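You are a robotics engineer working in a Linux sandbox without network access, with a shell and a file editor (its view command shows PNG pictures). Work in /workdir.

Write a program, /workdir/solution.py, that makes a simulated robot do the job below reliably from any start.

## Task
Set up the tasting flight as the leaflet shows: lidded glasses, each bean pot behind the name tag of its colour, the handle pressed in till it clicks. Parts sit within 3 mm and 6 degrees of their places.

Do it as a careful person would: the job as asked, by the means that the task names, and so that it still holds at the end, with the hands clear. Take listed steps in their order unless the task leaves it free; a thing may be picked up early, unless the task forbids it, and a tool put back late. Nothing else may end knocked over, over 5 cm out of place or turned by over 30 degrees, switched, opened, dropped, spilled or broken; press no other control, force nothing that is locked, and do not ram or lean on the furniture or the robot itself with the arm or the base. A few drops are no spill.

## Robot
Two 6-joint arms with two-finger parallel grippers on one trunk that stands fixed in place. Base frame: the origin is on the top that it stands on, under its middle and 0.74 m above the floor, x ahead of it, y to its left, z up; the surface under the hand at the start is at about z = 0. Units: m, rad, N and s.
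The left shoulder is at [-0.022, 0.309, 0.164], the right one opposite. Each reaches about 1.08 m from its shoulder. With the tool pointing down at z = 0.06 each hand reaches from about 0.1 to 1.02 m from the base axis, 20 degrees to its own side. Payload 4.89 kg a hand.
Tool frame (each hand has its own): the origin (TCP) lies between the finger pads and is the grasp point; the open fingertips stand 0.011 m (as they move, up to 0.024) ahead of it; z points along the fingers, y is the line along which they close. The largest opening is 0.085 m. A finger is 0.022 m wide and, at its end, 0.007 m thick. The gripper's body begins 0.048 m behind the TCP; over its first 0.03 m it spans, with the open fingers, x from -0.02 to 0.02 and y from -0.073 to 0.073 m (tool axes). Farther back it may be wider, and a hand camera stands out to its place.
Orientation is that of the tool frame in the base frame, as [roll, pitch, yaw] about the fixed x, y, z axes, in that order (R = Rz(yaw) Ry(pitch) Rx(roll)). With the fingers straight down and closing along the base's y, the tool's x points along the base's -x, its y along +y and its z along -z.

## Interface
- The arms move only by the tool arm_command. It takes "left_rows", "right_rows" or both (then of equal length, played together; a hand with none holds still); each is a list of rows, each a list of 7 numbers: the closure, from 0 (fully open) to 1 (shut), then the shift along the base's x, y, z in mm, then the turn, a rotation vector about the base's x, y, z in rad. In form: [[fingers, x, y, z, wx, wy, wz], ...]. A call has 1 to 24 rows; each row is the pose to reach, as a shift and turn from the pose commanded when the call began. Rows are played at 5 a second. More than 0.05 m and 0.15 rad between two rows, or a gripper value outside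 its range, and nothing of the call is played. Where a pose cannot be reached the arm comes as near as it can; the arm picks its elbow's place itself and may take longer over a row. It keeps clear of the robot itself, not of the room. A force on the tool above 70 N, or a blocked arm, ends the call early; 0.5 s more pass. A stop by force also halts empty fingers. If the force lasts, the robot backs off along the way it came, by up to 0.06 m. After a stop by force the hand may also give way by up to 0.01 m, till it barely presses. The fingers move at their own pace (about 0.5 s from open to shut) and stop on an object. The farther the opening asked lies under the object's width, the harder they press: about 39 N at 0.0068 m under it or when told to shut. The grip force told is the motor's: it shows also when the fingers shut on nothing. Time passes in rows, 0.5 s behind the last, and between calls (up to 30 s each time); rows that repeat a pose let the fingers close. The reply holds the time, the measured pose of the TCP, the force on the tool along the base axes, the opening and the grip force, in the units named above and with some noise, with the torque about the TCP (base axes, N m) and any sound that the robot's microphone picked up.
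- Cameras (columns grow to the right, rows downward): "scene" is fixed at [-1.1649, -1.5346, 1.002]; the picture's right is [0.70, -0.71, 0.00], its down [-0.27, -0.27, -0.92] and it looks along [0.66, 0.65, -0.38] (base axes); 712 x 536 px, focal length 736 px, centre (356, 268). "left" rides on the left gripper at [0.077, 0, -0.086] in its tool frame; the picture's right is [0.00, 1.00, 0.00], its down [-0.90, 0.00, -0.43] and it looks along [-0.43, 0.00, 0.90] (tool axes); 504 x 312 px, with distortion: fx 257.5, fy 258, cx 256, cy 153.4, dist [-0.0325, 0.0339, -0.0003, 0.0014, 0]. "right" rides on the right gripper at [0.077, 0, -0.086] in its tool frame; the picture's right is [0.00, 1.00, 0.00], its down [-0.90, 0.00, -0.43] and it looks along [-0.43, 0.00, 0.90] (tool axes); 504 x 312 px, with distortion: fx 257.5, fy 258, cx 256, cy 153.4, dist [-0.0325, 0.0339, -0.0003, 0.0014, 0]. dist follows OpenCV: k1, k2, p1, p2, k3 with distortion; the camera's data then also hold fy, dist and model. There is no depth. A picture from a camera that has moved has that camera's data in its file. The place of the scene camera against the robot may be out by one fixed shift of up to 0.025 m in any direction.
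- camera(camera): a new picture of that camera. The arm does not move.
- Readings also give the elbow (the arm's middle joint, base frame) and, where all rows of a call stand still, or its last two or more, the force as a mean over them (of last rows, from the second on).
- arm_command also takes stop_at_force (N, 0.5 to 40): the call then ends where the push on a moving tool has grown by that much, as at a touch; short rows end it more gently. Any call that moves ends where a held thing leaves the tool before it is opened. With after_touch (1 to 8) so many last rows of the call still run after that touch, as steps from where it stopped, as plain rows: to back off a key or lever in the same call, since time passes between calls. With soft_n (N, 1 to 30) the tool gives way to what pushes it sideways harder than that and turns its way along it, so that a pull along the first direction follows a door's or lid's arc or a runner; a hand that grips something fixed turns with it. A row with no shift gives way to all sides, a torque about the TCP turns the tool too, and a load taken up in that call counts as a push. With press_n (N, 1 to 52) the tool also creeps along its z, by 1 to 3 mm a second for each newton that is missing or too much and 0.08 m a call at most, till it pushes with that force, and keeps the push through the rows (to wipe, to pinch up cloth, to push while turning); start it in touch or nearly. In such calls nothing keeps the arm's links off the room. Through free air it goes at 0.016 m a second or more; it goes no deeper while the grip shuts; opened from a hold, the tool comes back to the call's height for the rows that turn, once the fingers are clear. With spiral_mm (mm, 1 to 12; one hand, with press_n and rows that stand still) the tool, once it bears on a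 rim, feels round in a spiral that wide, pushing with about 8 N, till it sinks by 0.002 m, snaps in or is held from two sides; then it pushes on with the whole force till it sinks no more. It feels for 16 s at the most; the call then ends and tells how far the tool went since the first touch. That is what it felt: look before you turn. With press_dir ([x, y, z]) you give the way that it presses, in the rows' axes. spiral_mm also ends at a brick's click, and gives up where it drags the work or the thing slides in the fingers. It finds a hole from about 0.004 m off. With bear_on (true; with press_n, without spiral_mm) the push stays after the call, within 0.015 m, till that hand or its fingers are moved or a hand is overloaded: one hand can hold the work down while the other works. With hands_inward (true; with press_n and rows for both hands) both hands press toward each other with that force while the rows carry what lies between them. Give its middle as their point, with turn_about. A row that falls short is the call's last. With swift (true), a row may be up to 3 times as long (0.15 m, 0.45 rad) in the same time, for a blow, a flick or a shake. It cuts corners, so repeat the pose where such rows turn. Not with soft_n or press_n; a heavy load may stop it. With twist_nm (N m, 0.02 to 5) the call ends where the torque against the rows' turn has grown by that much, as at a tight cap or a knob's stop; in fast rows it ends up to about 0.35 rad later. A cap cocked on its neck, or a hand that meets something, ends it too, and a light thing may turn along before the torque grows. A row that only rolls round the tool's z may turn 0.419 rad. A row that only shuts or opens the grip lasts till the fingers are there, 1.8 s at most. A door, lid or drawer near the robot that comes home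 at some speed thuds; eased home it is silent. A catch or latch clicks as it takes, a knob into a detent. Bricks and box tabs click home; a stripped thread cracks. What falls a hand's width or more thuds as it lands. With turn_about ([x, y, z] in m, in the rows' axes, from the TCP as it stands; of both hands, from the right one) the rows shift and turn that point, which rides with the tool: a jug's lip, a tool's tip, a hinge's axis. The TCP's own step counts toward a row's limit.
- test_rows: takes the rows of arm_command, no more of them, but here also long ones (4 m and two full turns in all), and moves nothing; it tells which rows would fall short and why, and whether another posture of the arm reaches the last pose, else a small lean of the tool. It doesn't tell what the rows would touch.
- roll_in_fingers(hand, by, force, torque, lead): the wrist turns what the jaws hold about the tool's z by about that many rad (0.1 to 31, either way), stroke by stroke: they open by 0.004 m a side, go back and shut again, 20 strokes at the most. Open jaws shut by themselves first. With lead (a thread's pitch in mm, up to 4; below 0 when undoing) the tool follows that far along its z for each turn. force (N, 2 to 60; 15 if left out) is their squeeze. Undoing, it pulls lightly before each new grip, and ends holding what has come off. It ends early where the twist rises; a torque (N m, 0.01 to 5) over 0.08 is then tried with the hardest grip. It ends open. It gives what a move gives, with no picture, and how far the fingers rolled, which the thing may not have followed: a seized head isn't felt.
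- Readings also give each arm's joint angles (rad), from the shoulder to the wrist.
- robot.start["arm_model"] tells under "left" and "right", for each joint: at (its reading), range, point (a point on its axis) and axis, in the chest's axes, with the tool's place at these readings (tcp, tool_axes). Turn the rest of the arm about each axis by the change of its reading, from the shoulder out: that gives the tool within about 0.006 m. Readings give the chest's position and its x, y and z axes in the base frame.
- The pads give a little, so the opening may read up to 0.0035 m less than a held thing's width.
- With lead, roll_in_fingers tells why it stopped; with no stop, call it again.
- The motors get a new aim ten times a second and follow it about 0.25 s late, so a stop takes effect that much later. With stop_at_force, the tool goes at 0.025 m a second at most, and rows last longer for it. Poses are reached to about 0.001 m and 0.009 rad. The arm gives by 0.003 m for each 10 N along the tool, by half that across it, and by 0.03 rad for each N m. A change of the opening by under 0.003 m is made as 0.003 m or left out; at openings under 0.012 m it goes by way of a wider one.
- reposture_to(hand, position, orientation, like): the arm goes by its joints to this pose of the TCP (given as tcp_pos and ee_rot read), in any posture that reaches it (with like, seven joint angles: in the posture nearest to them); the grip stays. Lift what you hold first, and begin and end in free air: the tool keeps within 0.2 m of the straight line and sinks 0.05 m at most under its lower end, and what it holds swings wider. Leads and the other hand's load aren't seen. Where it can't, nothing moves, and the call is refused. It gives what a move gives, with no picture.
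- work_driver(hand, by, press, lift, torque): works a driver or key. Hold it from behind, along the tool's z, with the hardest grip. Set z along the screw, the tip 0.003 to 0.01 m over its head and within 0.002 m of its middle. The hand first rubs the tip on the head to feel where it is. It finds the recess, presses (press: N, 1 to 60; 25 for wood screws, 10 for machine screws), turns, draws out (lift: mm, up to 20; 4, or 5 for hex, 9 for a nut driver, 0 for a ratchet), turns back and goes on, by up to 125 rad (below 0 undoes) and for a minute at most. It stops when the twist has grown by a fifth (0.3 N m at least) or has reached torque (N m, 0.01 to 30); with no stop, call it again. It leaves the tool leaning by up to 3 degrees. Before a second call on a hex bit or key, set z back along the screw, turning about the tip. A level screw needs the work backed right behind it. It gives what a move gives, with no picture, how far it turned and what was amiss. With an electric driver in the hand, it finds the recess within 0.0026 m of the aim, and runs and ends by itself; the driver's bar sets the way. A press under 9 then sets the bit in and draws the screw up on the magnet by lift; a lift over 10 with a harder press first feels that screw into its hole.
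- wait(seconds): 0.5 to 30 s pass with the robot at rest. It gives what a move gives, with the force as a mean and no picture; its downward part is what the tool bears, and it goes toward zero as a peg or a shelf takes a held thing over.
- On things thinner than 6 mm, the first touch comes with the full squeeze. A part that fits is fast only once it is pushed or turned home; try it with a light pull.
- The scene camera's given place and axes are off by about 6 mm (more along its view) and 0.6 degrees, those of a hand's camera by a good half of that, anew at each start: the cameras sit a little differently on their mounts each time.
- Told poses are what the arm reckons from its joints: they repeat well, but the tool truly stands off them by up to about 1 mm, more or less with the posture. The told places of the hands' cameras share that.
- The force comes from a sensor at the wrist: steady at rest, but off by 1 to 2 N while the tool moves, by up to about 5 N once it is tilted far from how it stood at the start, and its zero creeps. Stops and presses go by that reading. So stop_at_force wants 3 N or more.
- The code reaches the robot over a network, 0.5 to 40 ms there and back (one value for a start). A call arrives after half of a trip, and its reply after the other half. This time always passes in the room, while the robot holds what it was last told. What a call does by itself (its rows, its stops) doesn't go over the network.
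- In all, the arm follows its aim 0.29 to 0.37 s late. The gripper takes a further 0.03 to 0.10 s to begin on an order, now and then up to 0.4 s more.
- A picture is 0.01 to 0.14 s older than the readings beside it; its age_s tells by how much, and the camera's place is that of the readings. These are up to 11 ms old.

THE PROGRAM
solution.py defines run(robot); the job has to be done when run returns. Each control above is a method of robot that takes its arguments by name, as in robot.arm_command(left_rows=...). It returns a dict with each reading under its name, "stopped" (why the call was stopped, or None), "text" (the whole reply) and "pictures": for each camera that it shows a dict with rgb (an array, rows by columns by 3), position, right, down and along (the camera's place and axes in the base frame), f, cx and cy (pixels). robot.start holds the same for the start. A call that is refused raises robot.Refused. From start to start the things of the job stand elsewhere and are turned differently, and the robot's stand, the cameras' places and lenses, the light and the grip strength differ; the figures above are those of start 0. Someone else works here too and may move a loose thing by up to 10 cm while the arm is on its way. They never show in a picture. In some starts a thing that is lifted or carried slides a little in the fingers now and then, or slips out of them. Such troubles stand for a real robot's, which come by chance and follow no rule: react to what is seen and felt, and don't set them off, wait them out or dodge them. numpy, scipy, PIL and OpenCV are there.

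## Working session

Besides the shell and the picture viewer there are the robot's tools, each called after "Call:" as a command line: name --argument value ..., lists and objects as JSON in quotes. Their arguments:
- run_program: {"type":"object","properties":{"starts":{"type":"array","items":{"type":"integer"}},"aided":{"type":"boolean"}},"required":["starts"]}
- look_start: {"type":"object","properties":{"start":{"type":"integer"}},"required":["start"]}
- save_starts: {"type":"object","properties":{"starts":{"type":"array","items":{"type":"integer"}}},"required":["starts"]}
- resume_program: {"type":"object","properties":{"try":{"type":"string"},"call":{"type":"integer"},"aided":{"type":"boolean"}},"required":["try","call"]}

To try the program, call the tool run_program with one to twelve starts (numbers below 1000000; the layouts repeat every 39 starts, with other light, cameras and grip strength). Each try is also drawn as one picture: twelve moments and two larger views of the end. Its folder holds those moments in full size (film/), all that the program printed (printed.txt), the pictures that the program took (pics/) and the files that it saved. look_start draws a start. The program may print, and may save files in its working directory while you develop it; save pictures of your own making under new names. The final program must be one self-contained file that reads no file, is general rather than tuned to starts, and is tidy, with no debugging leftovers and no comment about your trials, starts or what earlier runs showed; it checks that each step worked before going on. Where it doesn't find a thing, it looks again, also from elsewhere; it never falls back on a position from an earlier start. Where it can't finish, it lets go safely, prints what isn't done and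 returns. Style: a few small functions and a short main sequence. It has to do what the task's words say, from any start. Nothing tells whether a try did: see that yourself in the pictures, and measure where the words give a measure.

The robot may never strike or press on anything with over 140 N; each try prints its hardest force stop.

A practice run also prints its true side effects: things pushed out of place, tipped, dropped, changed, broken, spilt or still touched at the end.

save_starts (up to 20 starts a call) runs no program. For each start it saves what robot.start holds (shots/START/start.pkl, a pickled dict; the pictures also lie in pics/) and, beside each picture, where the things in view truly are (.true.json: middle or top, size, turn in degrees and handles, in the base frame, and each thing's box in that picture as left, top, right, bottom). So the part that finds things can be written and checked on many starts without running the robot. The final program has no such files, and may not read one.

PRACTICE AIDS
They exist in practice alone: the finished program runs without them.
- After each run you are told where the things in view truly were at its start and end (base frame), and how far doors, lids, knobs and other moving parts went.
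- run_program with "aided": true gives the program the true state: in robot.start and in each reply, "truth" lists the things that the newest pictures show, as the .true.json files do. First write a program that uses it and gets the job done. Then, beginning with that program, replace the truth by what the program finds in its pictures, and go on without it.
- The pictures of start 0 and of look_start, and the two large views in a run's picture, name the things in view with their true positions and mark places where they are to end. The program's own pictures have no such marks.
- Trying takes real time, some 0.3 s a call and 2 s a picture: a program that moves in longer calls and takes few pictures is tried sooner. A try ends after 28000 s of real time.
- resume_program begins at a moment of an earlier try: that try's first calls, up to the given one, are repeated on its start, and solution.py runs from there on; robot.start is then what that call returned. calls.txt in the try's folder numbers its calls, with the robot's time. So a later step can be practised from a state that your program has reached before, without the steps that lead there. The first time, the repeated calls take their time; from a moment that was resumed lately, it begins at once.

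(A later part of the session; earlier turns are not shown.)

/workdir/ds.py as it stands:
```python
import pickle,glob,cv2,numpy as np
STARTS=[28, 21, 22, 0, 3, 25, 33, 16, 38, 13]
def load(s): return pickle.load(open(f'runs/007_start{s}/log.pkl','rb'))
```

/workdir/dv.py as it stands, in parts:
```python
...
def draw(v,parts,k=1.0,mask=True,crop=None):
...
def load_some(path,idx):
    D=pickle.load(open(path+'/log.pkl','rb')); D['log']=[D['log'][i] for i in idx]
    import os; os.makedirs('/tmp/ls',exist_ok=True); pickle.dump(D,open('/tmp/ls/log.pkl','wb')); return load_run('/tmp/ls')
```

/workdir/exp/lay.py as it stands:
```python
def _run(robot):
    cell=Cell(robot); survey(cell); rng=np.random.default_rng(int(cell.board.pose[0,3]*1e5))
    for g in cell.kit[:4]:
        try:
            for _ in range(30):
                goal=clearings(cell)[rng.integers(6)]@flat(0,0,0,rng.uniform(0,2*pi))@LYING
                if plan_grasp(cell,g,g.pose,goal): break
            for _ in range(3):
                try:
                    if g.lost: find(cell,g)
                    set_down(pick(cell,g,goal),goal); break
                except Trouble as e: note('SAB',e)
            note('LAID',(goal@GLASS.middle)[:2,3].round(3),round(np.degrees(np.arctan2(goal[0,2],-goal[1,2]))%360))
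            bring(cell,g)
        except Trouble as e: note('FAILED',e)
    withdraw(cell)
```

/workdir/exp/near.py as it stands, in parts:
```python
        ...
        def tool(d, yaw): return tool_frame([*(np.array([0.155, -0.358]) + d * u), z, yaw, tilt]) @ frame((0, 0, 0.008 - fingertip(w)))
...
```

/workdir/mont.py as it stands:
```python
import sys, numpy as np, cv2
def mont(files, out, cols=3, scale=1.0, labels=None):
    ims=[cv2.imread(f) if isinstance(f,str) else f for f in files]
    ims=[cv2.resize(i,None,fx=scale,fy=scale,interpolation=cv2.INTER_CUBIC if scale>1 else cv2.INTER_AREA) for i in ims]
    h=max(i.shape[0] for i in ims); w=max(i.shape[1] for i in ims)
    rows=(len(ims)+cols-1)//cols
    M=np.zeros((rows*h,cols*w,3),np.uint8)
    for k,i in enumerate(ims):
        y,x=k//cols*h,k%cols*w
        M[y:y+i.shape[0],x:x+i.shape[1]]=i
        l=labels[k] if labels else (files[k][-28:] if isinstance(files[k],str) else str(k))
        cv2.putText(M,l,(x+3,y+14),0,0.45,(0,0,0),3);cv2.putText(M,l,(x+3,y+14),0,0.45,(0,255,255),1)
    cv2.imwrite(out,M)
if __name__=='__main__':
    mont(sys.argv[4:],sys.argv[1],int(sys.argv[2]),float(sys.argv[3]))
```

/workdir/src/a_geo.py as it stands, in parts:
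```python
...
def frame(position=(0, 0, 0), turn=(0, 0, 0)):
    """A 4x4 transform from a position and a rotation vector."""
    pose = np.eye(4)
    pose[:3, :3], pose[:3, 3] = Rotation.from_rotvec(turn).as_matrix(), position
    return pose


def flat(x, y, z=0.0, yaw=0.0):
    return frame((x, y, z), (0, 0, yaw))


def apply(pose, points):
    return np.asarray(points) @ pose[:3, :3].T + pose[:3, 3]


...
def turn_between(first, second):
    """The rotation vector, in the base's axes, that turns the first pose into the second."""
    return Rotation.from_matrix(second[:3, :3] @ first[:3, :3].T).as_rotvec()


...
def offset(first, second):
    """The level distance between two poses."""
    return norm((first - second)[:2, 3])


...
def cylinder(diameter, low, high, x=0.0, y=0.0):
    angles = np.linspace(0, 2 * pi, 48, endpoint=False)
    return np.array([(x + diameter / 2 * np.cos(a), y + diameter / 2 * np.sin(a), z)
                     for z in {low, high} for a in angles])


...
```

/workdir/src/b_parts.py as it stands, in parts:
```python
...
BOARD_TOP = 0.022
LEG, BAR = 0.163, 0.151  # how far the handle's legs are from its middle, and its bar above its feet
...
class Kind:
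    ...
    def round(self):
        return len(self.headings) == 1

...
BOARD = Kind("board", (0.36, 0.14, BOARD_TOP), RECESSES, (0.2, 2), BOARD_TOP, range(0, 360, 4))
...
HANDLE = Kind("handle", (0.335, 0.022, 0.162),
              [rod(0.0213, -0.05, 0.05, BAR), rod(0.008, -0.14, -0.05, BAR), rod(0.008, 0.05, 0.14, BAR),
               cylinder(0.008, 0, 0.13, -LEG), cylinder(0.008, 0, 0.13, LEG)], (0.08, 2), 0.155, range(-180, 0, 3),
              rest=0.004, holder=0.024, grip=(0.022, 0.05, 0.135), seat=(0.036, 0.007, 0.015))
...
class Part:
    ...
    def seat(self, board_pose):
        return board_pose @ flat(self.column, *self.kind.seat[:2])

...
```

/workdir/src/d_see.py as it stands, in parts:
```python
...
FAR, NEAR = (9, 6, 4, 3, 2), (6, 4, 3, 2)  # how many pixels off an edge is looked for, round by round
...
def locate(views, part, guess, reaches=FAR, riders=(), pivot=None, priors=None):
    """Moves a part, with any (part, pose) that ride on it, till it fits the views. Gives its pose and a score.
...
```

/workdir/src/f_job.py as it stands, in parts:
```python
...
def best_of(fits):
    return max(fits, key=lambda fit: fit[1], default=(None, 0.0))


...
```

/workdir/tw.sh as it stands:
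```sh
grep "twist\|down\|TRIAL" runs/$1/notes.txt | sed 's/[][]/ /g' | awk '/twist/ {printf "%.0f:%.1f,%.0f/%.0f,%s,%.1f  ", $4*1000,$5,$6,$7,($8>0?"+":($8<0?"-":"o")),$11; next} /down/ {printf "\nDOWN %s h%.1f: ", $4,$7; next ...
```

```bash
cd /workdir; bash tw.sh 024_start74 | tail -10 | cut -c1-420; echo; grep -v twist runs/024_start74/notes.txt | tail -90 | head -42 | cut -c1-180; echo; tail -5 runs/024_start74/notes.txt | cut -c1-200; echo ---64;  bash tw.sh 024_start64 | tail -2 | cut -c1-420; echo; grep -v twist runs/024_start64/notes.txt | grep -A22 "confirm handle" | head -22 | cut -c1-180
```

```text
DOWN 0 h17.9: 0:17.7,1/9,o,-0.1  9:17.7,0/6,o,-0.2  18:17.4,-1/4,o,-0.2  9:17.6,1/7,o,0.1  -0:17.6,-2/4,o,0.2  -9:17.6,1/5,o,0.0  -18:17.5,1/4,o,0.3  -18:17.5,3/7,o,-0.2  -9:17.2,-2/6,o,-0.1  -0:17.4,1/6,o,-0.2  9:17.3,1/6,o,-0.2  18:17.4,-2/6,o,-0.0  18:17.3,3/4,o,-0.1  9:17.4,-1/5,o,0.2  -0:17.5,0/6,o,-0.0  -9:17.3,0/5,o,0.0  -18:17.1,1/4,o,0.2  
DOWN 0 h16.5: 0:17.4,0/8,o,-0.1  9:17.4,-0/5,o,-0.0  18:17.6,1/7,o,-0.1  9:17.4,0/6,o,0.3  0:17.1,-1/5,o,-0.0  -9:17.2,1/6,o,-0.1  -18:17.2,1/4,o,0.0  -18:17.2,-0/5,o,-0.1  -9:17.3,0/7,o,-0.2  0:17.3,-2/8,o,-0.3  9:17.3,-0/5,o,-0.3  18:17.4,1/5,o,-0.2  18:16.9,-3/6,o,-0.1  9:17.2,-3/7,o,0.3  0:16.8,-0/5,o,0.1  -9:17.1,-1/4,o,0.1  -18:16.8,1/7,o,-0.2  
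DOWN 0 h17.2: -0:17.4,-0/7,o,0.2  9:17.4,-3/8,o,0.0  18:17.5,1/8,o,-0.3  9:17.4,1/6,o,0.2  -0:17.4,0/4,o,-0.3  -9:17.4,0/4,o,-0.2  -18:17.4,-0/4,o,-0.0  -18:17.5,0/4,o,-0.1  -9:17.4,1/5,o,-0.2  0:17.3,0/4,o,-0.1  9:17.3,-0/8,o,0.2  18:17.3,0/5,o,-0.2  18:16.9,-2/5,o,0.2  9:17.3,0/5,o,-0.0  0:17.1,0/7,o,0.0  -9:17.1,-0/6,o,0.1  -18:16.8,-3/6,o,0.1  
DOWN 0 h16.4: -0:17.1,0/5,o,-0.2  9:17.0,-1/8,o,0.2  18:17.0,-1/7,o,-0.4  9:17.0,0/5,o,0.1  0:17.1,0/5,o,-0.0  -9:17.2,1/7,o,0.1  -18:16.7,-1/8,o,0.1  -18:17.1,-0/6,o,-0.3  -9:17.2,-0/6,o,0.1  0:17.0,0/4,o,-0.4  9:17.0,0/4,o,0.0  18:17.2,-3/8,o,-0.1  18:16.9,1/4,o,-0.2  9:16.8,-2/6,o,0.4  0:17.0,-3/7,o,0.2  -9:16.9,-4/8,o,0.4  -18:16.5,-4/5,-,0.2  
DOWN 0 h17.1: -0:17.2,0/5,o,-0.1  9:17.0,1/7,o,-0.1  18:17.2,-4/8,o,0.0  9:17.2,-1/5,o,0.2  -0:17.2,2/5,o,0.0  -9:17.2,-2/4,o,-0.1  -18:17.1,0/4,o,0.1  -18:17.2,-3/9,o,0.0  -9:17.1,-0/6,o,-0.1  -0:17.1,1/8,o,-0.0  9:17.2,-2/7,o,-0.1  18:17.2,0/6,o,0.0  18:17.0,3/8,o,-0.1  9:16.8,-2/6,o,0.4  -0:16.9,-1/7,o,0.3  -9:16.5,-3/5,o,0.0  -18:16.8,-6/6,-,0.2  
DOWN 0 h16.5: 0:17.0,-0/6,o,-0.2  9:17.1,-0/5,o,-0.3  18:17.0,-2/4,o,-0.2  9:16.9,-0/5,o,0.2  0:16.9,0/5,o,0.2  -9:16.7,1/4,o,-0.2  -18:16.8,0/5,o,0.0  -18:17.1,-2/6,o,-0.2  -9:16.9,0/7,o,-0.3  0:16.9,-0/5,o,-0.1  9:17.0,0/8,o,0.0  18:17.0,2/7,o,-0.4  18:16.8,1/6,o,0.1  9:16.0,-3/4,o,0.0  0:16.6,-5/6,-,0.1  -9:17.1,-5/5,-,0.2  -18:16.4,-4/5,-,0.3  
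DOWN 0 h13.2: 0:13.1,-0/8,o,0.0  9:13.3,-0/8,o,-0.1  18:13.2,-2/9,o,-0.2  9:13.1,-2/5,o,0.0  0:13.1,-1/8,o,0.3  -9:13.0,1/6,o,-0.1  -18:12.9,-0/7,o,0.0  -18:12.8,-1/4,o,-0.3  -9:12.6,0/8,o,-0.1  0:12.4,1/7,o,-0.3  9:12.5,-2/6,o,-0.3  18:12.6,1/7,o,-0.4  18:12.2,-0/4,o,-0.2  9:12.4,0/5,o,-0.2  0:12.2,2/6,o,0.1  -9:12.0,0/6,o,-0.3  -18:12.0,-1/7,o,0.2  
DOWN 0 h10.2: -0:11.1,-1/6,o,-0.1  9:11.1,-0/4,o,-0.1  18:10.9,-1/4,o,-0.2  9:10.6,-0/6,o,0.2  0:10.4,-0/5,o,0.0  -9:10.5,3/8,o,-0.1  -18:10.8,-3/8,o,0.1  -18:10.5,-4/9,o,-0.0  -9:10.6,0/5,o,-0.5  -0:10.6,1/4,o,-0.2  9:10.5,-0/5,o,-0.0  18:10.4,1/9,o,-0.3  18:10.1,-1/6,o,0.2  9:10.0,1/5,o,-0.1  0:10.1,1/7,o,-0.2  -9:10.0,-0/8,o,0.2  -18:9.9,0/5,o,0.1  
DOWN 0 h9.3: 0:9.8,1/6,o,-0.1  9:9.7,0/4,o,-0.4  18:9.7,-0/4,o,-0.5  9:9.6,-0/4,o,-0.1  0:9.3,-0/8,o,0.0  -9:9.3,-0/5,o,0.2  -18:9.4,1/4,o,-0.1  -18:9.3,-0/6,o,-0.1  -9:9.6,1/8,o,-0.2  0:9.2,-3/7,o,-0.1  9:9.4,1/7,o,-0.5  18:9.2,0/5,o,-0.3  18:9.2,-1/3,o,-0.0  9:8.9,-1/6,o,0.1  0:8.8,0/5,o,0.1  -9:9.2,0/5,o,-0.2  -18:8.7,-0/6,o,0.0  
DOWN 0 h-6.4: 

[678 p114] check green tag 0.947 [-0.0723  0.1383]
[689 p117] board 0.817 [-0.3031 -0.0972] -0.00167
[689 p117] check lid 0.908 [-0.0949 -0.6684]
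[689 p117] check lid 0.913 [ 0.3119 -0.2253]
[689 p117] check lid 0.914 [-0.4106 -0.4152]
[689 p117] check lid 0.921 [-0.3229  0.5931]
[689 p117] check red pot 0.694 [-0.5823 -0.0349]
[689 p117] check orange pot 0.821 [-0.2892 -0.4631]
[689 p117] check purple pot 0.84 [-0.6399 -0.4201]
[689 p117] check green pot 0.883 [-0.4697 -0.1693]
[689 p117] check red tag 0.9 [-0.1254  0.4189]
[689 p117] check orange tag 0.837 [ 0.2995 -0.0067]
[689 p117] check purple tag 0.913 [-0.1018  0.5645]
[689 p117] check green tag 0.946 [-0.372   0.7466]
[699 p118] confirm handle 0.812 [ 0.2318 -0.5416] -0.00197 [0.4732 0.1578 0.242  1.654  0.599 ]
[703 p119] confirm handle 0.824 [ 0.5619 -1.3377] 0.00321 [0.4739 0.1582 0.1631 1.6549 0.6006]
[706 p119] shut 0.0216 [-0.5656 -0.0035 -0.0216] [ 0.     -0.0012  0.0013]
[709 p120] handle 0.775 [ 0.1049 -0.1567  1.6561] [-1.0769 -0.2193  0.3703] [ 0.0015 -0.0079 -0.001 ]
[712 p121] handle 0.803 [-3.0773 -0.7948 -2.6442] [-0.0058 -0.2545  0.6042] [-0.0057  0.0201  0.0021]
[712 p121] board 0.862 [-0.0316  0.4966] 9.69e-05
[716 p122] handle 0.793 [-2.412  -0.2709  0.3952] [-0.9776 -0.4764  1.9288] [-0.0036  0.0094  0.0046]
[716 p122] board 0.846 [ 0.3231 -0.7606] 0.00103
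[719 p122] down 0 [ 0.1488  0.0923 17.7835] [-0.0015 -0.0028  0.0024]
[762 p122] ended [-1.0718 -2.3691 17.1215] [ 0.0031 -0.0007 -0.0178] [-0.6413  0.9791  7.4   ]
[762 p122] TROUBLE handle the handle did not go in
[766 p123] handle 0.796 [-2.6628  4.981  -4.1019] [ 0.4886  0.3688 -0.8387] [0.0263 0.0206 0.0037]
[766 p123] board 0.856 [-0.193   0.5138] -0.00262
[770 p124] handle 0.794 [-1.0033 -0.5207  1.1326] [-0.4783 -0.8009  1.6971] [0.0017 0.0035 0.0001]
[770 p124] board 0.85 [ 0.1793 -0.3794] 0.00146
[772 p124] down 0 [ 0.5196 -1.3194 17.8574] [ 0.0019 -0.0008 -0.009 ]
[816 p124] ended [-1.4319 -3.7025 17.2345] [ 0.0011 -0.0007 -0.0186] [ 0.5407 -0.2786  4.1   ]
[816 p124] TROUBLE handle the handle did not go in
[819 p125] handle 0.797 [-2.4333  6.8438 -4.3469] [ 0.7513  0.6359 -1.1051] [0.0339 0.0207 0.0064]
[819 p125] board 0.856 [-0.5598  0.7948] 0.000137
[823 p126] handle 0.8 [-2.0433 -0.7113  0.0055] [-0.6185 -0.6226  1.5291] [-0.0028  0.0094  0.002 ]
[823 p126] board 0.868 [ 0.3993 -0.7721] 0.000122
[826 p126] down 0 [-1.127  -2.0136 16.524 ] [-0.0034  0.0048 -0.0057]
[871 p126] ended [-1.7119 -3.4228 16.1247] [ 0.0005  0.0042 -0.0186] [0.6185 0.6614 7.1   ]
[871 p126] TROUBLE handle the handle did not go in
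[874 p127] handle 0.777 [-1.2745  3.7587 -3.184 ] [ 0.4152  0.7352 -1.4102] [0.017  0.0111 0.0027]
[874 p127] board 0.854 [-0.3196  0.3904] 0.00143
[878 p128] handle 0.8 [-1.2853 -0.7916  0.9406] [-0.4684 -0.7894  1.8176] [-0.0011  0.0054  0.001 ]

[1254 p140] twist -0.018 8.65 -0.0402 5.9 0 [-0.3319 -0.0763  0.03  ]
[1254 p140] ended [-1.4147 -4.1388  8.1801] [-0.006   0.0029 -0.0163] [-0.0402  0.28    5.9   ]
[1254 p140] TROUBLE handle the handle did not go in
[1286 p140] down 0 [-0.0597 -0.4168 -6.4371] [-0.0038 -0.0001 -0.0005]
[1287 p140] ended [ 0.2192 -0.3386 -5.5319] [-0.0005 -0.0019 -0.0007] [ 0.1  0.3 -0.5]
---64
DOWN 0 h15.1: -0:15.8,-3/6,o,-0.0  9:15.7,-4/6,o,-0.3  18:15.8,-0/7,o,-0.4  9:15.9,3/6,o,0.1  -0:15.4,-4/8,o,-0.2  -9:15.7,-3/8,o,0.1  -18:15.6,-1/8,o,0.3  -18:15.9,-7/8,-,0.0  -9:16.5,-6/6,-,-0.4  -0:16.1,-7/7,-,-0.3  9:16.0,-7/8,-,-0.3  18:15.4,-7/6,-,-0.4  18:15.0,2/7,-,-0.0  9:14.9,1/6,-,0.1  0:14.8,-1/6,-,0.1  -9:14.9,-2/8,-,-0.1  -18:14.9,0/9,-,0.1  
DOWN 0 h15.4: -0:15.5,-4/8,o,-0.2  9:15.7,-7/7,-,-0.4  18:15.6,-7/7,-,-0.3  9:15.2,-5/6,-,0.0  -0:15.4,-5/6,-,0.1  -9:14.9,-4/6,-,0.0  -18:15.0,-3/8,-,0.2  -18:15.0,-2/6,-,0.2  -9:14.6,-2/7,-,-0.3  -0:14.4,-3/7,-,-0.8  9:14.2,-3/7,-,-0.6  18:14.2,-1/7,-,-0.6  18:14.2,-1/7,-,-0.7  9:14.0,-1/7,-,-0.2  -0:13.5,-2/7,-,-0.0  

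[1008 p146] confirm handle 0.814 [-0.4226  0.0031] -0.00207 [0.4702 0.1666 0.2411 1.7099 0.601 ]
[1012 p147] confirm handle 0.823 [ 0.624  -1.7728] 0.000663 [0.4697 0.1651 0.1643 1.7083 0.6038]
[1016 p147] shut 0.0215 [ 0.123   0.4305 -0.4216] [-0.0028  0.0047  0.0045]
[1018 p148] handle 0.815 [-2.1737 -1.2735 -1.0155] [-1.4177 -0.1568 -0.2076] [-0.0087  0.005   0.0012]
[1029 p149] handle 0.806 [ 0.9723 -0.5963 -1.192 ] [ 0.6438  0.2022 -1.5496] [-0.0018 -0.0022 -0.0032]
[1029 p149] board 0.794 [0.041  0.4176] -0.000111
[1033 p150] handle 0.809 [-2.4968  0.3224  2.0392] [-1.4439 -0.6306  3.1649] [0.0032 0.0069 0.0029]
[1033 p150] board 0.822 [-0.6286 -0.2837] 0.00144
[1036 p150] down 0 [-0.4091  0.3883 15.0832] [ 0.0051  0.0054 -0.0048]
[1080 p150] ended [ 1.6381 -2.8351 14.8695] [-0.0044  0.     -0.0153] [0.2007 1.2844 8.8   ]
[1080 p150] TROUBLE handle the handle did not go in
[1083 p151] handle 0.789 [ 1.1106  2.076  -0.0855] [ 0.5286  0.0611 -0.7297] [ 0.0138 -0.0039 -0.0004]
[1083 p151] board 0.825 [0.7783 0.7189] -0.0071
[1088 p152] handle 0.814 [-2.8828 -0.9407  0.6359] [-0.8066 -0.8725  2.8465] [-0.0044  0.0137  0.0037]
[1088 p152] board 0.832 [-0.43   -0.5194] 0.00482
[1090 p152] down 0 [-0.3167  1.0936 15.396 ] [ 0.0041  0.0048 -0.0006]
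[1133 p152] ended [ 0.8892 -3.6052  2.5331] [ 0.0006 -0.0057 -0.0077] [1.1053 3.6699 5.8   ]
[1138 p153] board 0.799 [0.3376 0.2647] -0.00323
[1138 p153] check handle 0.826 [0.3752 0.3437]
[1149 p153] PRESSED snap [ 0.1971  0.2377 -1.8833] [-3.6, -10.5, 52.1]
[1161 p156] board 0.755 [-0.171  -0.3467] 0.000664
[1161 p156] check lid 0.851 [ 0.1555 -0.3964]
```

```bash
cd /workdir && tail -16 runs/024_start111/notes.txt | head -8 | cut -c1-600; python3 - <<'E'
import pickle,numpy as np
np.set_printoptions(suppress=True,precision=4,linewidth=200)
D=pickle.load(open('runs/024_start111/log.pkl','rb'))
for n,k,r in D['calls']:
    if 462<r['time']<479:
        print(n,r['time'],np.array(k['right_rows'][-1]),r['stopped'],r['right_tcp_pos'],r['right_ee_rot'],r['right_ft_force'],r['right_joint angles'])
        if 'short' in r['text']: print([l for l in r['text'].split('\n') if 'short' in l][0][:400])
E
```

```text
[460 p80] board 0.838 [ 0.1529 -0.1138] -0.000116
[460 p80] check purple pot 0.873 [-0.2922 -0.1458]
[466 p81] confirm green pot 0.872 [ 1.3615 -0.2057] 0 [ 0.1521 -0.5025  0.1199  2.3576  0.75  ]
[471 p82] confirm green pot 0.786 [0.0245 0.3132] 0 [ 0.1527 -0.5021  0.0419  2.3576  0.75  ]
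[474 p82] shut 0.0313 [-0.1943 -0.7835  0.2224] [ 0.0003 -0.0003  0.0014]
[475 p83] load 0.665 [0.231  0.4594 0.    ] 0.801 [ 0.3474 -0.0147  3.5555]
[475 p83] TROUBLE green pot the right hand did not arrive: right hand would fall short: row 1, 2, 3, 4, 5 (row 1: the arm would meet the robot's body; short by 0.024 m and 0.0 rad; another posture of the arm reaches the last pose)
[477 p83] TROUBLE green pot the right hand did not arrive: right hand would fall short: row 1, 2, 3, 4, 5 (row 1: the arm would meet the robot's body; short by 0.024 m and 0.0 rad; another posture of the arm reaches the last pose)
80 466.5 [   0.3882  -37.8672 -324.8107  -13.9224   -0.2317    0.6977   -2.1139] None [0.1521, -0.5025, 0.1199] [3.141, -0.75, 2.358] [-0.2, -1.0, 2.1] [-1.243, -0.386, 0.0, 2.482, 1.4, 1.878, -0.346]
81 470.6 [  0.3882   0.8943  -0.1165 -78.1224  -0.0003   0.0003  -0.0014] None [0.1527, -0.5021, 0.0419] [3.141, -0.75, 2.358] [-0.3, -0.8, 2.2] [-1.241, -0.173, 0.0, 2.615, 1.745, 1.876, -0.346]
82 471.9 [ 0.3882  0.2943 -0.5165 -2.1224 -0.0003  0.0003 -0.0014] None [0.1528, -0.5033, 0.0398] [3.141, -0.75, 2.358] [-0.4, -1.0, 2.2] [-1.241, -0.164, 0.0, 2.616, 1.756, 1.878, -0.346]
82 473.5 [1. 0. 0. 0. 0. 0. 0.] None [0.1528, -0.5034, 0.04] [3.141, -0.75, 2.358] [-0.4, -0.8, 2.2] [-1.241, -0.164, 0.0, 2.616, 1.756, 1.878, -0.346]
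82 474.4 [ 1.  0.  0. 30.  0.  0.  0.] None [0.1529, -0.503, 0.0435] [3.141, -0.75, 2.358] [0.4, -1.0, 1.1] [-1.241, -0.178, 0.0, 2.609, 1.735, 1.878, -0.346]
right hand out of reach, approached as far as the arm can: row 1 (row 1: the arm would meet the robot's body; short by 0.01 m and 0.0 rad)
82 475.3 [ 1.  0.  0. 50.  0.  0.  0.] None [0.1529, -0.503, 0.0435] [3.141, -0.75, 2.358] [0.7, -0.4, 1.3] [-1.241, -0.178, 0.0, 2.609, 1.735, 1.878, -0.346]
right hand out of reach, approached as far as the arm can: row 1 (row 1: the arm would meet the robot's body; short by 0.017 m and 0.0 rad)
83 476.7 [ 1.  0.  0. 80.  0.  0.  0.] None [0.1529, -0.503, 0.0435] [3.141, -0.75, 2.358] [0.6, -0.9, 1.2] [-1.241, -0.178, 0.0, 2.609, 1.735, 1.878, -0.346]
right hand out of reach, approached as far as the arm can: row 1 (row 1: the arm would meet the robot's body; short by 0.016 m and 0.0 rad)
83 478.0 [ 1.  0.  0. 80.  0.  0.  0.] None [0.1529, -0.503, 0.0435] [3.141, -0.75, 2.358] [0.5, -0.8, 1.3] [-1.241, -0.178, 0.0, 2.609, 1.735, 1.878, -0.346]
right hand out of reach, approached as far as the arm can: row 1 (row 1: the arm would meet the robot's body; short by 0.016 m and 0.0 rad)
```

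```bash
cd /workdir && for s in 108 130 112 115 94; do grep -v twist runs/024_start$s/notes.txt | grep -A9 "confirm handle" | head -10 | grep -v "board\|shut" | cut -c1-150; bash tw.sh 024_start$s | tail -1 | cut -c1-300; echo; done; cat > t50.py <<'E'
from dv import *
ims=[]
V=load_some('runs/024_start74',list(range(119,127)))
for v,w in zip(V,V[1:]):
    h=v.load; h.pose=v.tool@w.l['grip']
    ims.append(draw(v,[h],4,False)[:560,920:1240])
mont(ims[:5],'v/a.png',5,1)
E
python3 t50.py
```

```text
[638 p114] confirm handle 0.796 [-1.2688 -0.7831] 0.000847 [0.459  0.0639 0.242  1.4339 0.604 ]
[642 p115] confirm handle 0.836 [ 0.3123 -1.0723] 0.000104 [0.4574 0.0642 0.1632 1.4388 0.5992]
[648 p116] handle 0.85 [-3.1123 -1.9177 -1.2994] [-1.1775  0.2725  0.7469] [-0.0121  0.0127 -0.0021]
[658 p117] handle 0.83 [-0.6298 -0.6909 -2.1672] [ 0.598   0.0288 -0.8542] [-0.0081  0.0081  0.0031]
[662 p118] handle 0.84 [-0.6236  0.9807  2.372 ] [-0.6983 -0.3916  2.2851] [ 0.0088 -0.0005  0.0003]
[665 p118] down 0 [-0.5834 -0.1582 16.0894] [ 0.0018  0.0017 -0.0012]
[689 p118] ended [0.054  1.8722 5.6896] [-0.007  -0.0008 -0.0188] [ 0.298  -3.8899  6.    ]
DOWN 0 h16.1: -0:15.6,-4/5,-,-0.2  9:15.8,-4/5,-,-0.4  18:15.8,-3/5,-,-0.4  9:13.8,4/5,+,-0.3  0:13.4,7/5,+,0.2  -9:13.7,10/6,+,0.3  

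[678 p117] confirm handle 0.834 [ 0.1895 -0.4057] -0.00275 [ 0.4484 -0.0947  0.2415 -1.5329  0.595 ]
[682 p118] confirm handle 0.855 [0.2404 0.8075] 0.000856 [ 0.4488 -0.0956  0.1636 -1.5332  0.6017]
[688 p119] handle 0.839 [-0.1151  0.0672  0.4138] [-0.6088 -0.1117 -0.1209] [-0.0003 -0.0033  0.0014]
[691 p120] handle 0.809 [-1.1194  0.8175 -0.9924] [-0.1871  0.0945  0.0061] [0.0016 0.0061 0.0029]
[695 p121] handle 0.836 [-1.6195 -0.142  -0.4464] [-0.2319  0.4864  1.0364] [ 0.0017  0.0091 -0.0054]
[698 p121] down 0 [ 0.5451 -0.0269 16.1321] [-0.0013 -0.0051  0.0018]
[715 p121] ended [-0.4594  0.2162  1.7669] [-0.0015 -0.0041 -0.0042] [-1.5872 -2.4761  4.4   ]
DOWN 0 h16.1: 0:15.4,-1/4,o,0.1  9:15.6,-1/6,o,-0.1  18:13.1,1/5,o,0.1  9:13.1,6/5,+,0.6  

[719 p114] confirm handle 0.803 [-0.1069  1.1742] 0.000897 [ 0.4081 -0.0155  0.2418  1.8261  0.604 ]
[723 p115] confirm handle 0.829 [ 1.0507 -2.4779] 0.000159 [ 0.4079 -0.0148  0.1641  1.8269  0.6011]
[729 p116] handle 0.811 [-4.6017 -1.5051 -2.4504] [-1.2777 -0.4144  1.0565] [-0.013   0.0218  0.0055]
[737 p117] handle 0.823 [ 3.03   -0.2487  0.7502] [ 0.3724  0.2727 -2.1711] [ 0.0036 -0.0178 -0.0065]
[741 p118] handle 0.808 [0.0033 1.0417 3.2868] [-1.3234 -0.2875  1.836 ] [ 0.0062 -0.0088  0.0024]
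[744 p118] down 0 [ 0.5614  0.0046 15.7226] [ 0.0002 -0.0025 -0.0031]
[799 p118] ended [-1.112   0.3229  1.3223] [ 0.0047 -0.0013 -0.0083] [ 0.8272 -2.099   4.2   ]
DOWN 0 h15.7: -0:15.3,-1/4,o,-0.5  9:15.3,0/5,o,-0.3  18:15.1,0/5,o,-0.3  9:15.2,1/5,o,-0.3  0:15.2,0/5,o,-0.4  -9:15.3,-1/5,o,-0.3  -18:15.3,1/6,o,-0.5  -18:15.1,-2/5,o,-0.3  -9:15.1,0/5,o,-0.5  0:15.1,0/2,o,-0.3  9:14.9,0/5,o,-0.2  18:15.1,0/6,o,-0.7  18:15.1,-0/0,o,-0.3  9:13.4,2/5,o,-0.3  0:12.7

[752 p114] confirm handle 0.779 [ 1.1273 -0.3365] -0.0031 [ 0.463  -0.0611  0.2414 -1.516   0.595 ]
[756 p115] confirm handle 0.863 [0.0633 1.113 ] 0.00122 [ 0.4635 -0.061   0.1637 -1.5236  0.5986]
[762 p116] handle 0.865 [-0.1739 -0.4193 -0.5631] [-1.0981  0.8231 -1.572 ] [-0.0053 -0.0062 -0.0027]
[765 p117] handle 0.85 [ 0.5398  0.347  -0.0904] [ 0.1766  0.1033 -0.4836] [ 0.0016 -0.0024  0.    ]
[769 p118] handle 0.807 [-2.3692 -1.2862 -0.2274] [-0.5867 -0.9084  1.6739] [-0.0044  0.0117  0.0018]
[774 p118] down 0 [-0.6787 -0.8604 -0.5996] [-0.005   0.0036 -0.0011]
[775 p118] ended [-0.4221 -0.9735  0.5738] [ 0.0007  0.0026 -0.0013] [-0.9047 -1.7976 -0.7   ]
DOWN 0 h-0.6: 

[655 p114] confirm handle 0.822 [-0.5007 -0.2727] -6.67e-05 [0.4479 0.114  0.2424 1.3968 0.599 ]
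[660 p115] confirm handle 0.877 [ 0.3844 -0.3323] 0.00285 [0.4472 0.1134 0.1635 1.3893 0.5971]
[666 p116] handle 0.834 [0.1853 0.171  1.4878] [-0.2821 -0.2765  0.981 ] [-0.0009 -0.0031  0.0035]
[668 p117] handle 0.815 [-1.0714  0.3218 -0.818 ] [-0.7739  0.4543 -0.4975] [ 0.0005  0.002  -0.0012]
[672 p118] handle 0.836 [ 0.2388 -0.4018  1.3952] [-0.1171 -0.9109  1.0093] [ 0.0011 -0.0024  0.0021]
[675 p118] down 0 [ 0.2759 -0.4645 15.0691] [ 0.0013 -0.0027 -0.0048]
[692 p118] ended [-0.5331  3.2348  1.8145] [0.002  0.0012 0.0012] [-0.7723 -3.1644  5.6   ]
DOWN 0 h15.1: -0:14.2,3/5,o,-0.3  9:13.7,2/4,o,-0.5  18:13.7,5/7,+,-0.6  9:13.9,5/6,+,-0.3  
```

View /workdir/v/a.png

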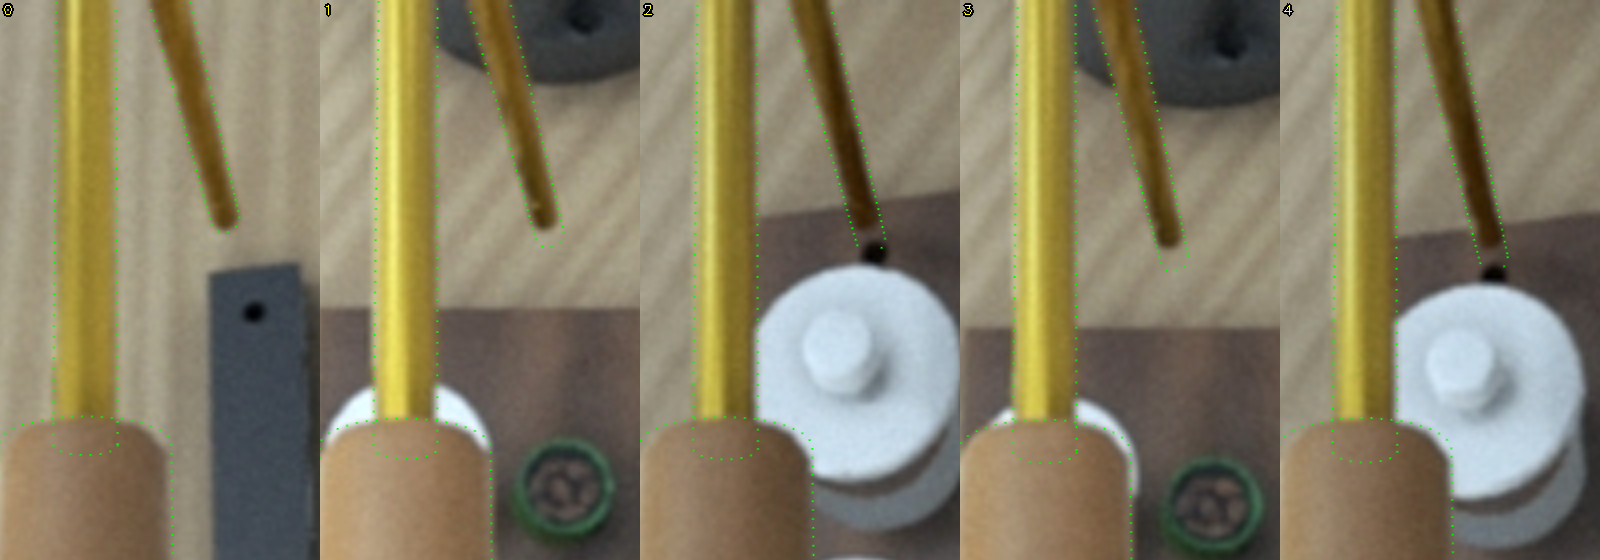

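```bash
cd /workdir && cat > t51.py <<'E'
from dv import *
import sys
FOOT=Kind("handle",HANDLE.size,[cylinder(0.008,0,0.13,LEG)],(0.08,2),0,(0,1),holder=0.024)
HOLE=Kind("hole",BOARD.size,[cylinder(0.0084,BOARD_TOP,BOARD_TOP,x,0.036) for x in (-LEG,LEG)],(0.2,2),0)
bar=flat(0,0,BAR); ims=[]
for run in ['023_start73']+['024_start%d'%s for s in (74,64,108,130,112,115,94)]:
    L=pickle.load(open(f'runs/{run}/log.pkl','rb'))['log']; i0=[i for i,l in enumerate(L) if l['load']==18]
    V=load_some('runs/'+run,[i0[0]-1]+i0[:5]); print(run)
    v=V[0]; h=v.P[18]; h.kind=FOOT; p=h.pose
    if p[:3,0]@v.tool[:3,0]<0: p=p@flat(0,0,0,pi)
    q,s=locate([v],h,p,NEAR,pivot=p,priors=(0.003,0.003,0,0,0,0)); print('  in holder',round(s,2),(inv(p)@q)[:2,3]*1000)
    h.pose=q; ims.append(draw(v,[h],8,False,(apply(q,(LEG,0,0.02)),100)))
    g=V[1].l['grip']
    for k,v in enumerate(V[1:]):
        h=v.load; h.kind=FOOT; nom=v.tool@g
        piv=v.tool.copy(); piv[:3,3]=apply(nom,(0,0,BAR)); piv[:3,0]=nom[:3,0]; piv[:3,2]=np.cross(piv[:3,0],piv[:3,1])
        fits=[locate([v],h,piv@frame(turn=(a,b,0))@inv(piv)@nom,NEAR,pivot=piv,priors=(0,0,0,0.05,0.05,0)) for a in (0,.04,-.04) for b in (0,.03,-.03)]
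        q,s=best_of(fits); d=inv(nom)@q; g=inv(v.tool)@q
        txt=f'  foot {s:.2f} {(turn_between(np.eye(4),d)*1000).round(0)} n={sum(abs((f[0]-q)[2,3])+offset(f[0],q)<0.0004 for f in fits)}'
        h.pose=q; b=v.P[0]
        if k in (1,2,4):
            bp=V[k+2].P[0].pose if k+2<len(V) else locate([v],b,b.pose,NEAR,[(x,x.seat(b.pose)) for x in v.P if x.seated])[0]
            b.kind=HOLE; hp,s=locate([v],b,bp,(3,2,2),pivot=bp,priors=(0.003,0.003,0,0,0,0)); b.pose=bp
            txt+=f' hole {s:.2f} {((hp-bp)[:3,3]@q[:3,:3]*1000)[:2].round(1)}'
        if k in (0,2): ims.append(draw(v,[h,b],8,False,(apply(q,(LEG,0,-0.004)),100)))
        print(txt)
mont(ims,'v/a.png',6,1)
E
python3 t51.py
```

```text
023_start73
  in holder 0.96 [-2.2292 -0.3918]
  foot 0.98 [-8. -4. -1.] n=9
  foot 0.96 [42.  1.  1.] n=7 hole 0.00 [ 0. -0.]
  foot 0.97 [1. 2. 0.] n=9 hole 0.00 [ 0. -0.]
  foot 0.98 [ -3. -13.  -3.] n=9
  foot 0.97 [ 2. -3. -1.] n=9 hole 0.00 [ 0. -0.]
024_start74
  in holder 0.95 [-1.7372 -0.1411]
  foot 0.97 [ 2. -7. -2.] n=8
  foot 0.95 [ 0. -1. -0.] n=9 hole 0.00 [ 0. -0.]
  foot 0.94 [2. 2. 0.] n=9 hole 0.00 [0. 0.]
  foot 0.97 [24. 20.  5.] n=7
  foot 0.95 [-4. -1. -0.] n=6 hole 0.00 [-0. -0.]
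024_start64
  in holder 0.93 [-2.7775 -0.4123]
  foot 0.97 [-2. -5. -1.] n=9
  foot 0.94 [-6. -1. -0.] n=9 hole 0.00 [-0.  0.]
  foot 0.94 [5. 1. 0.] n=9 hole 0.00 [-0.  0.]
  foot 0.97 [8. 6. 1.] n=9
  foot 0.97 [-1. -3. -1.] n=8 hole 0.00 [0. 0.]
024_start108
  in holder 0.95 [-1.9437 -0.6043]
  foot 0.98 [-6. -3. -1.] n=9
  foot 0.96 [ 0. -4. -1.] n=9 hole 0.00 [0. 0.]
  foot 0.95 [5. 1. 0.] n=8 hole 0.00 [0. 0.]
024_start130
  in holder 0.92 [-2.3532  0.6805]
  foot 0.95 [-1. -2.  1.] n=9
  foot 0.95 [ 5. -0.  0.] n=9 hole 0.00 [0. 0.]
  foot 0.96 [-5. -2.  0.] n=9 hole 0.00 [ 0. -0.]
024_start112
  in holder 0.96 [-3.1352 -0.4653]
  foot 0.97 [ 1. -5. -1.] n=7
  foot 0.98 [-6. -3. -1.] n=9 hole 0.00 [-0.  0.]
  foot 0.96 [ 8. -0. -0.] n=9 hole 0.00 [-0. -0.]
024_start115
  in holder 0.91 [-2.7587 -0.0897]
  foot 0.93 [-0. -2. -0.] n=7
  foot 0.97 [1. 0. 0.] n=9 hole 0.00 [ 0. -0.]
  foot 0.95 [-6. -1. -0.] n=9 hole 0.00 [ 0. -0.]
024_start94
  in holder 0.93 [-1.8017 -0.3476]
  foot 0.92 [ 5. -7. -2.] n=6
  foot 0.91 [2. 5. 1.] n=9 hole 0.00 [0. 0.]
  foot 0.95 [-4. -1. -0.] n=9 hole 0.00 [0. 0.]
```

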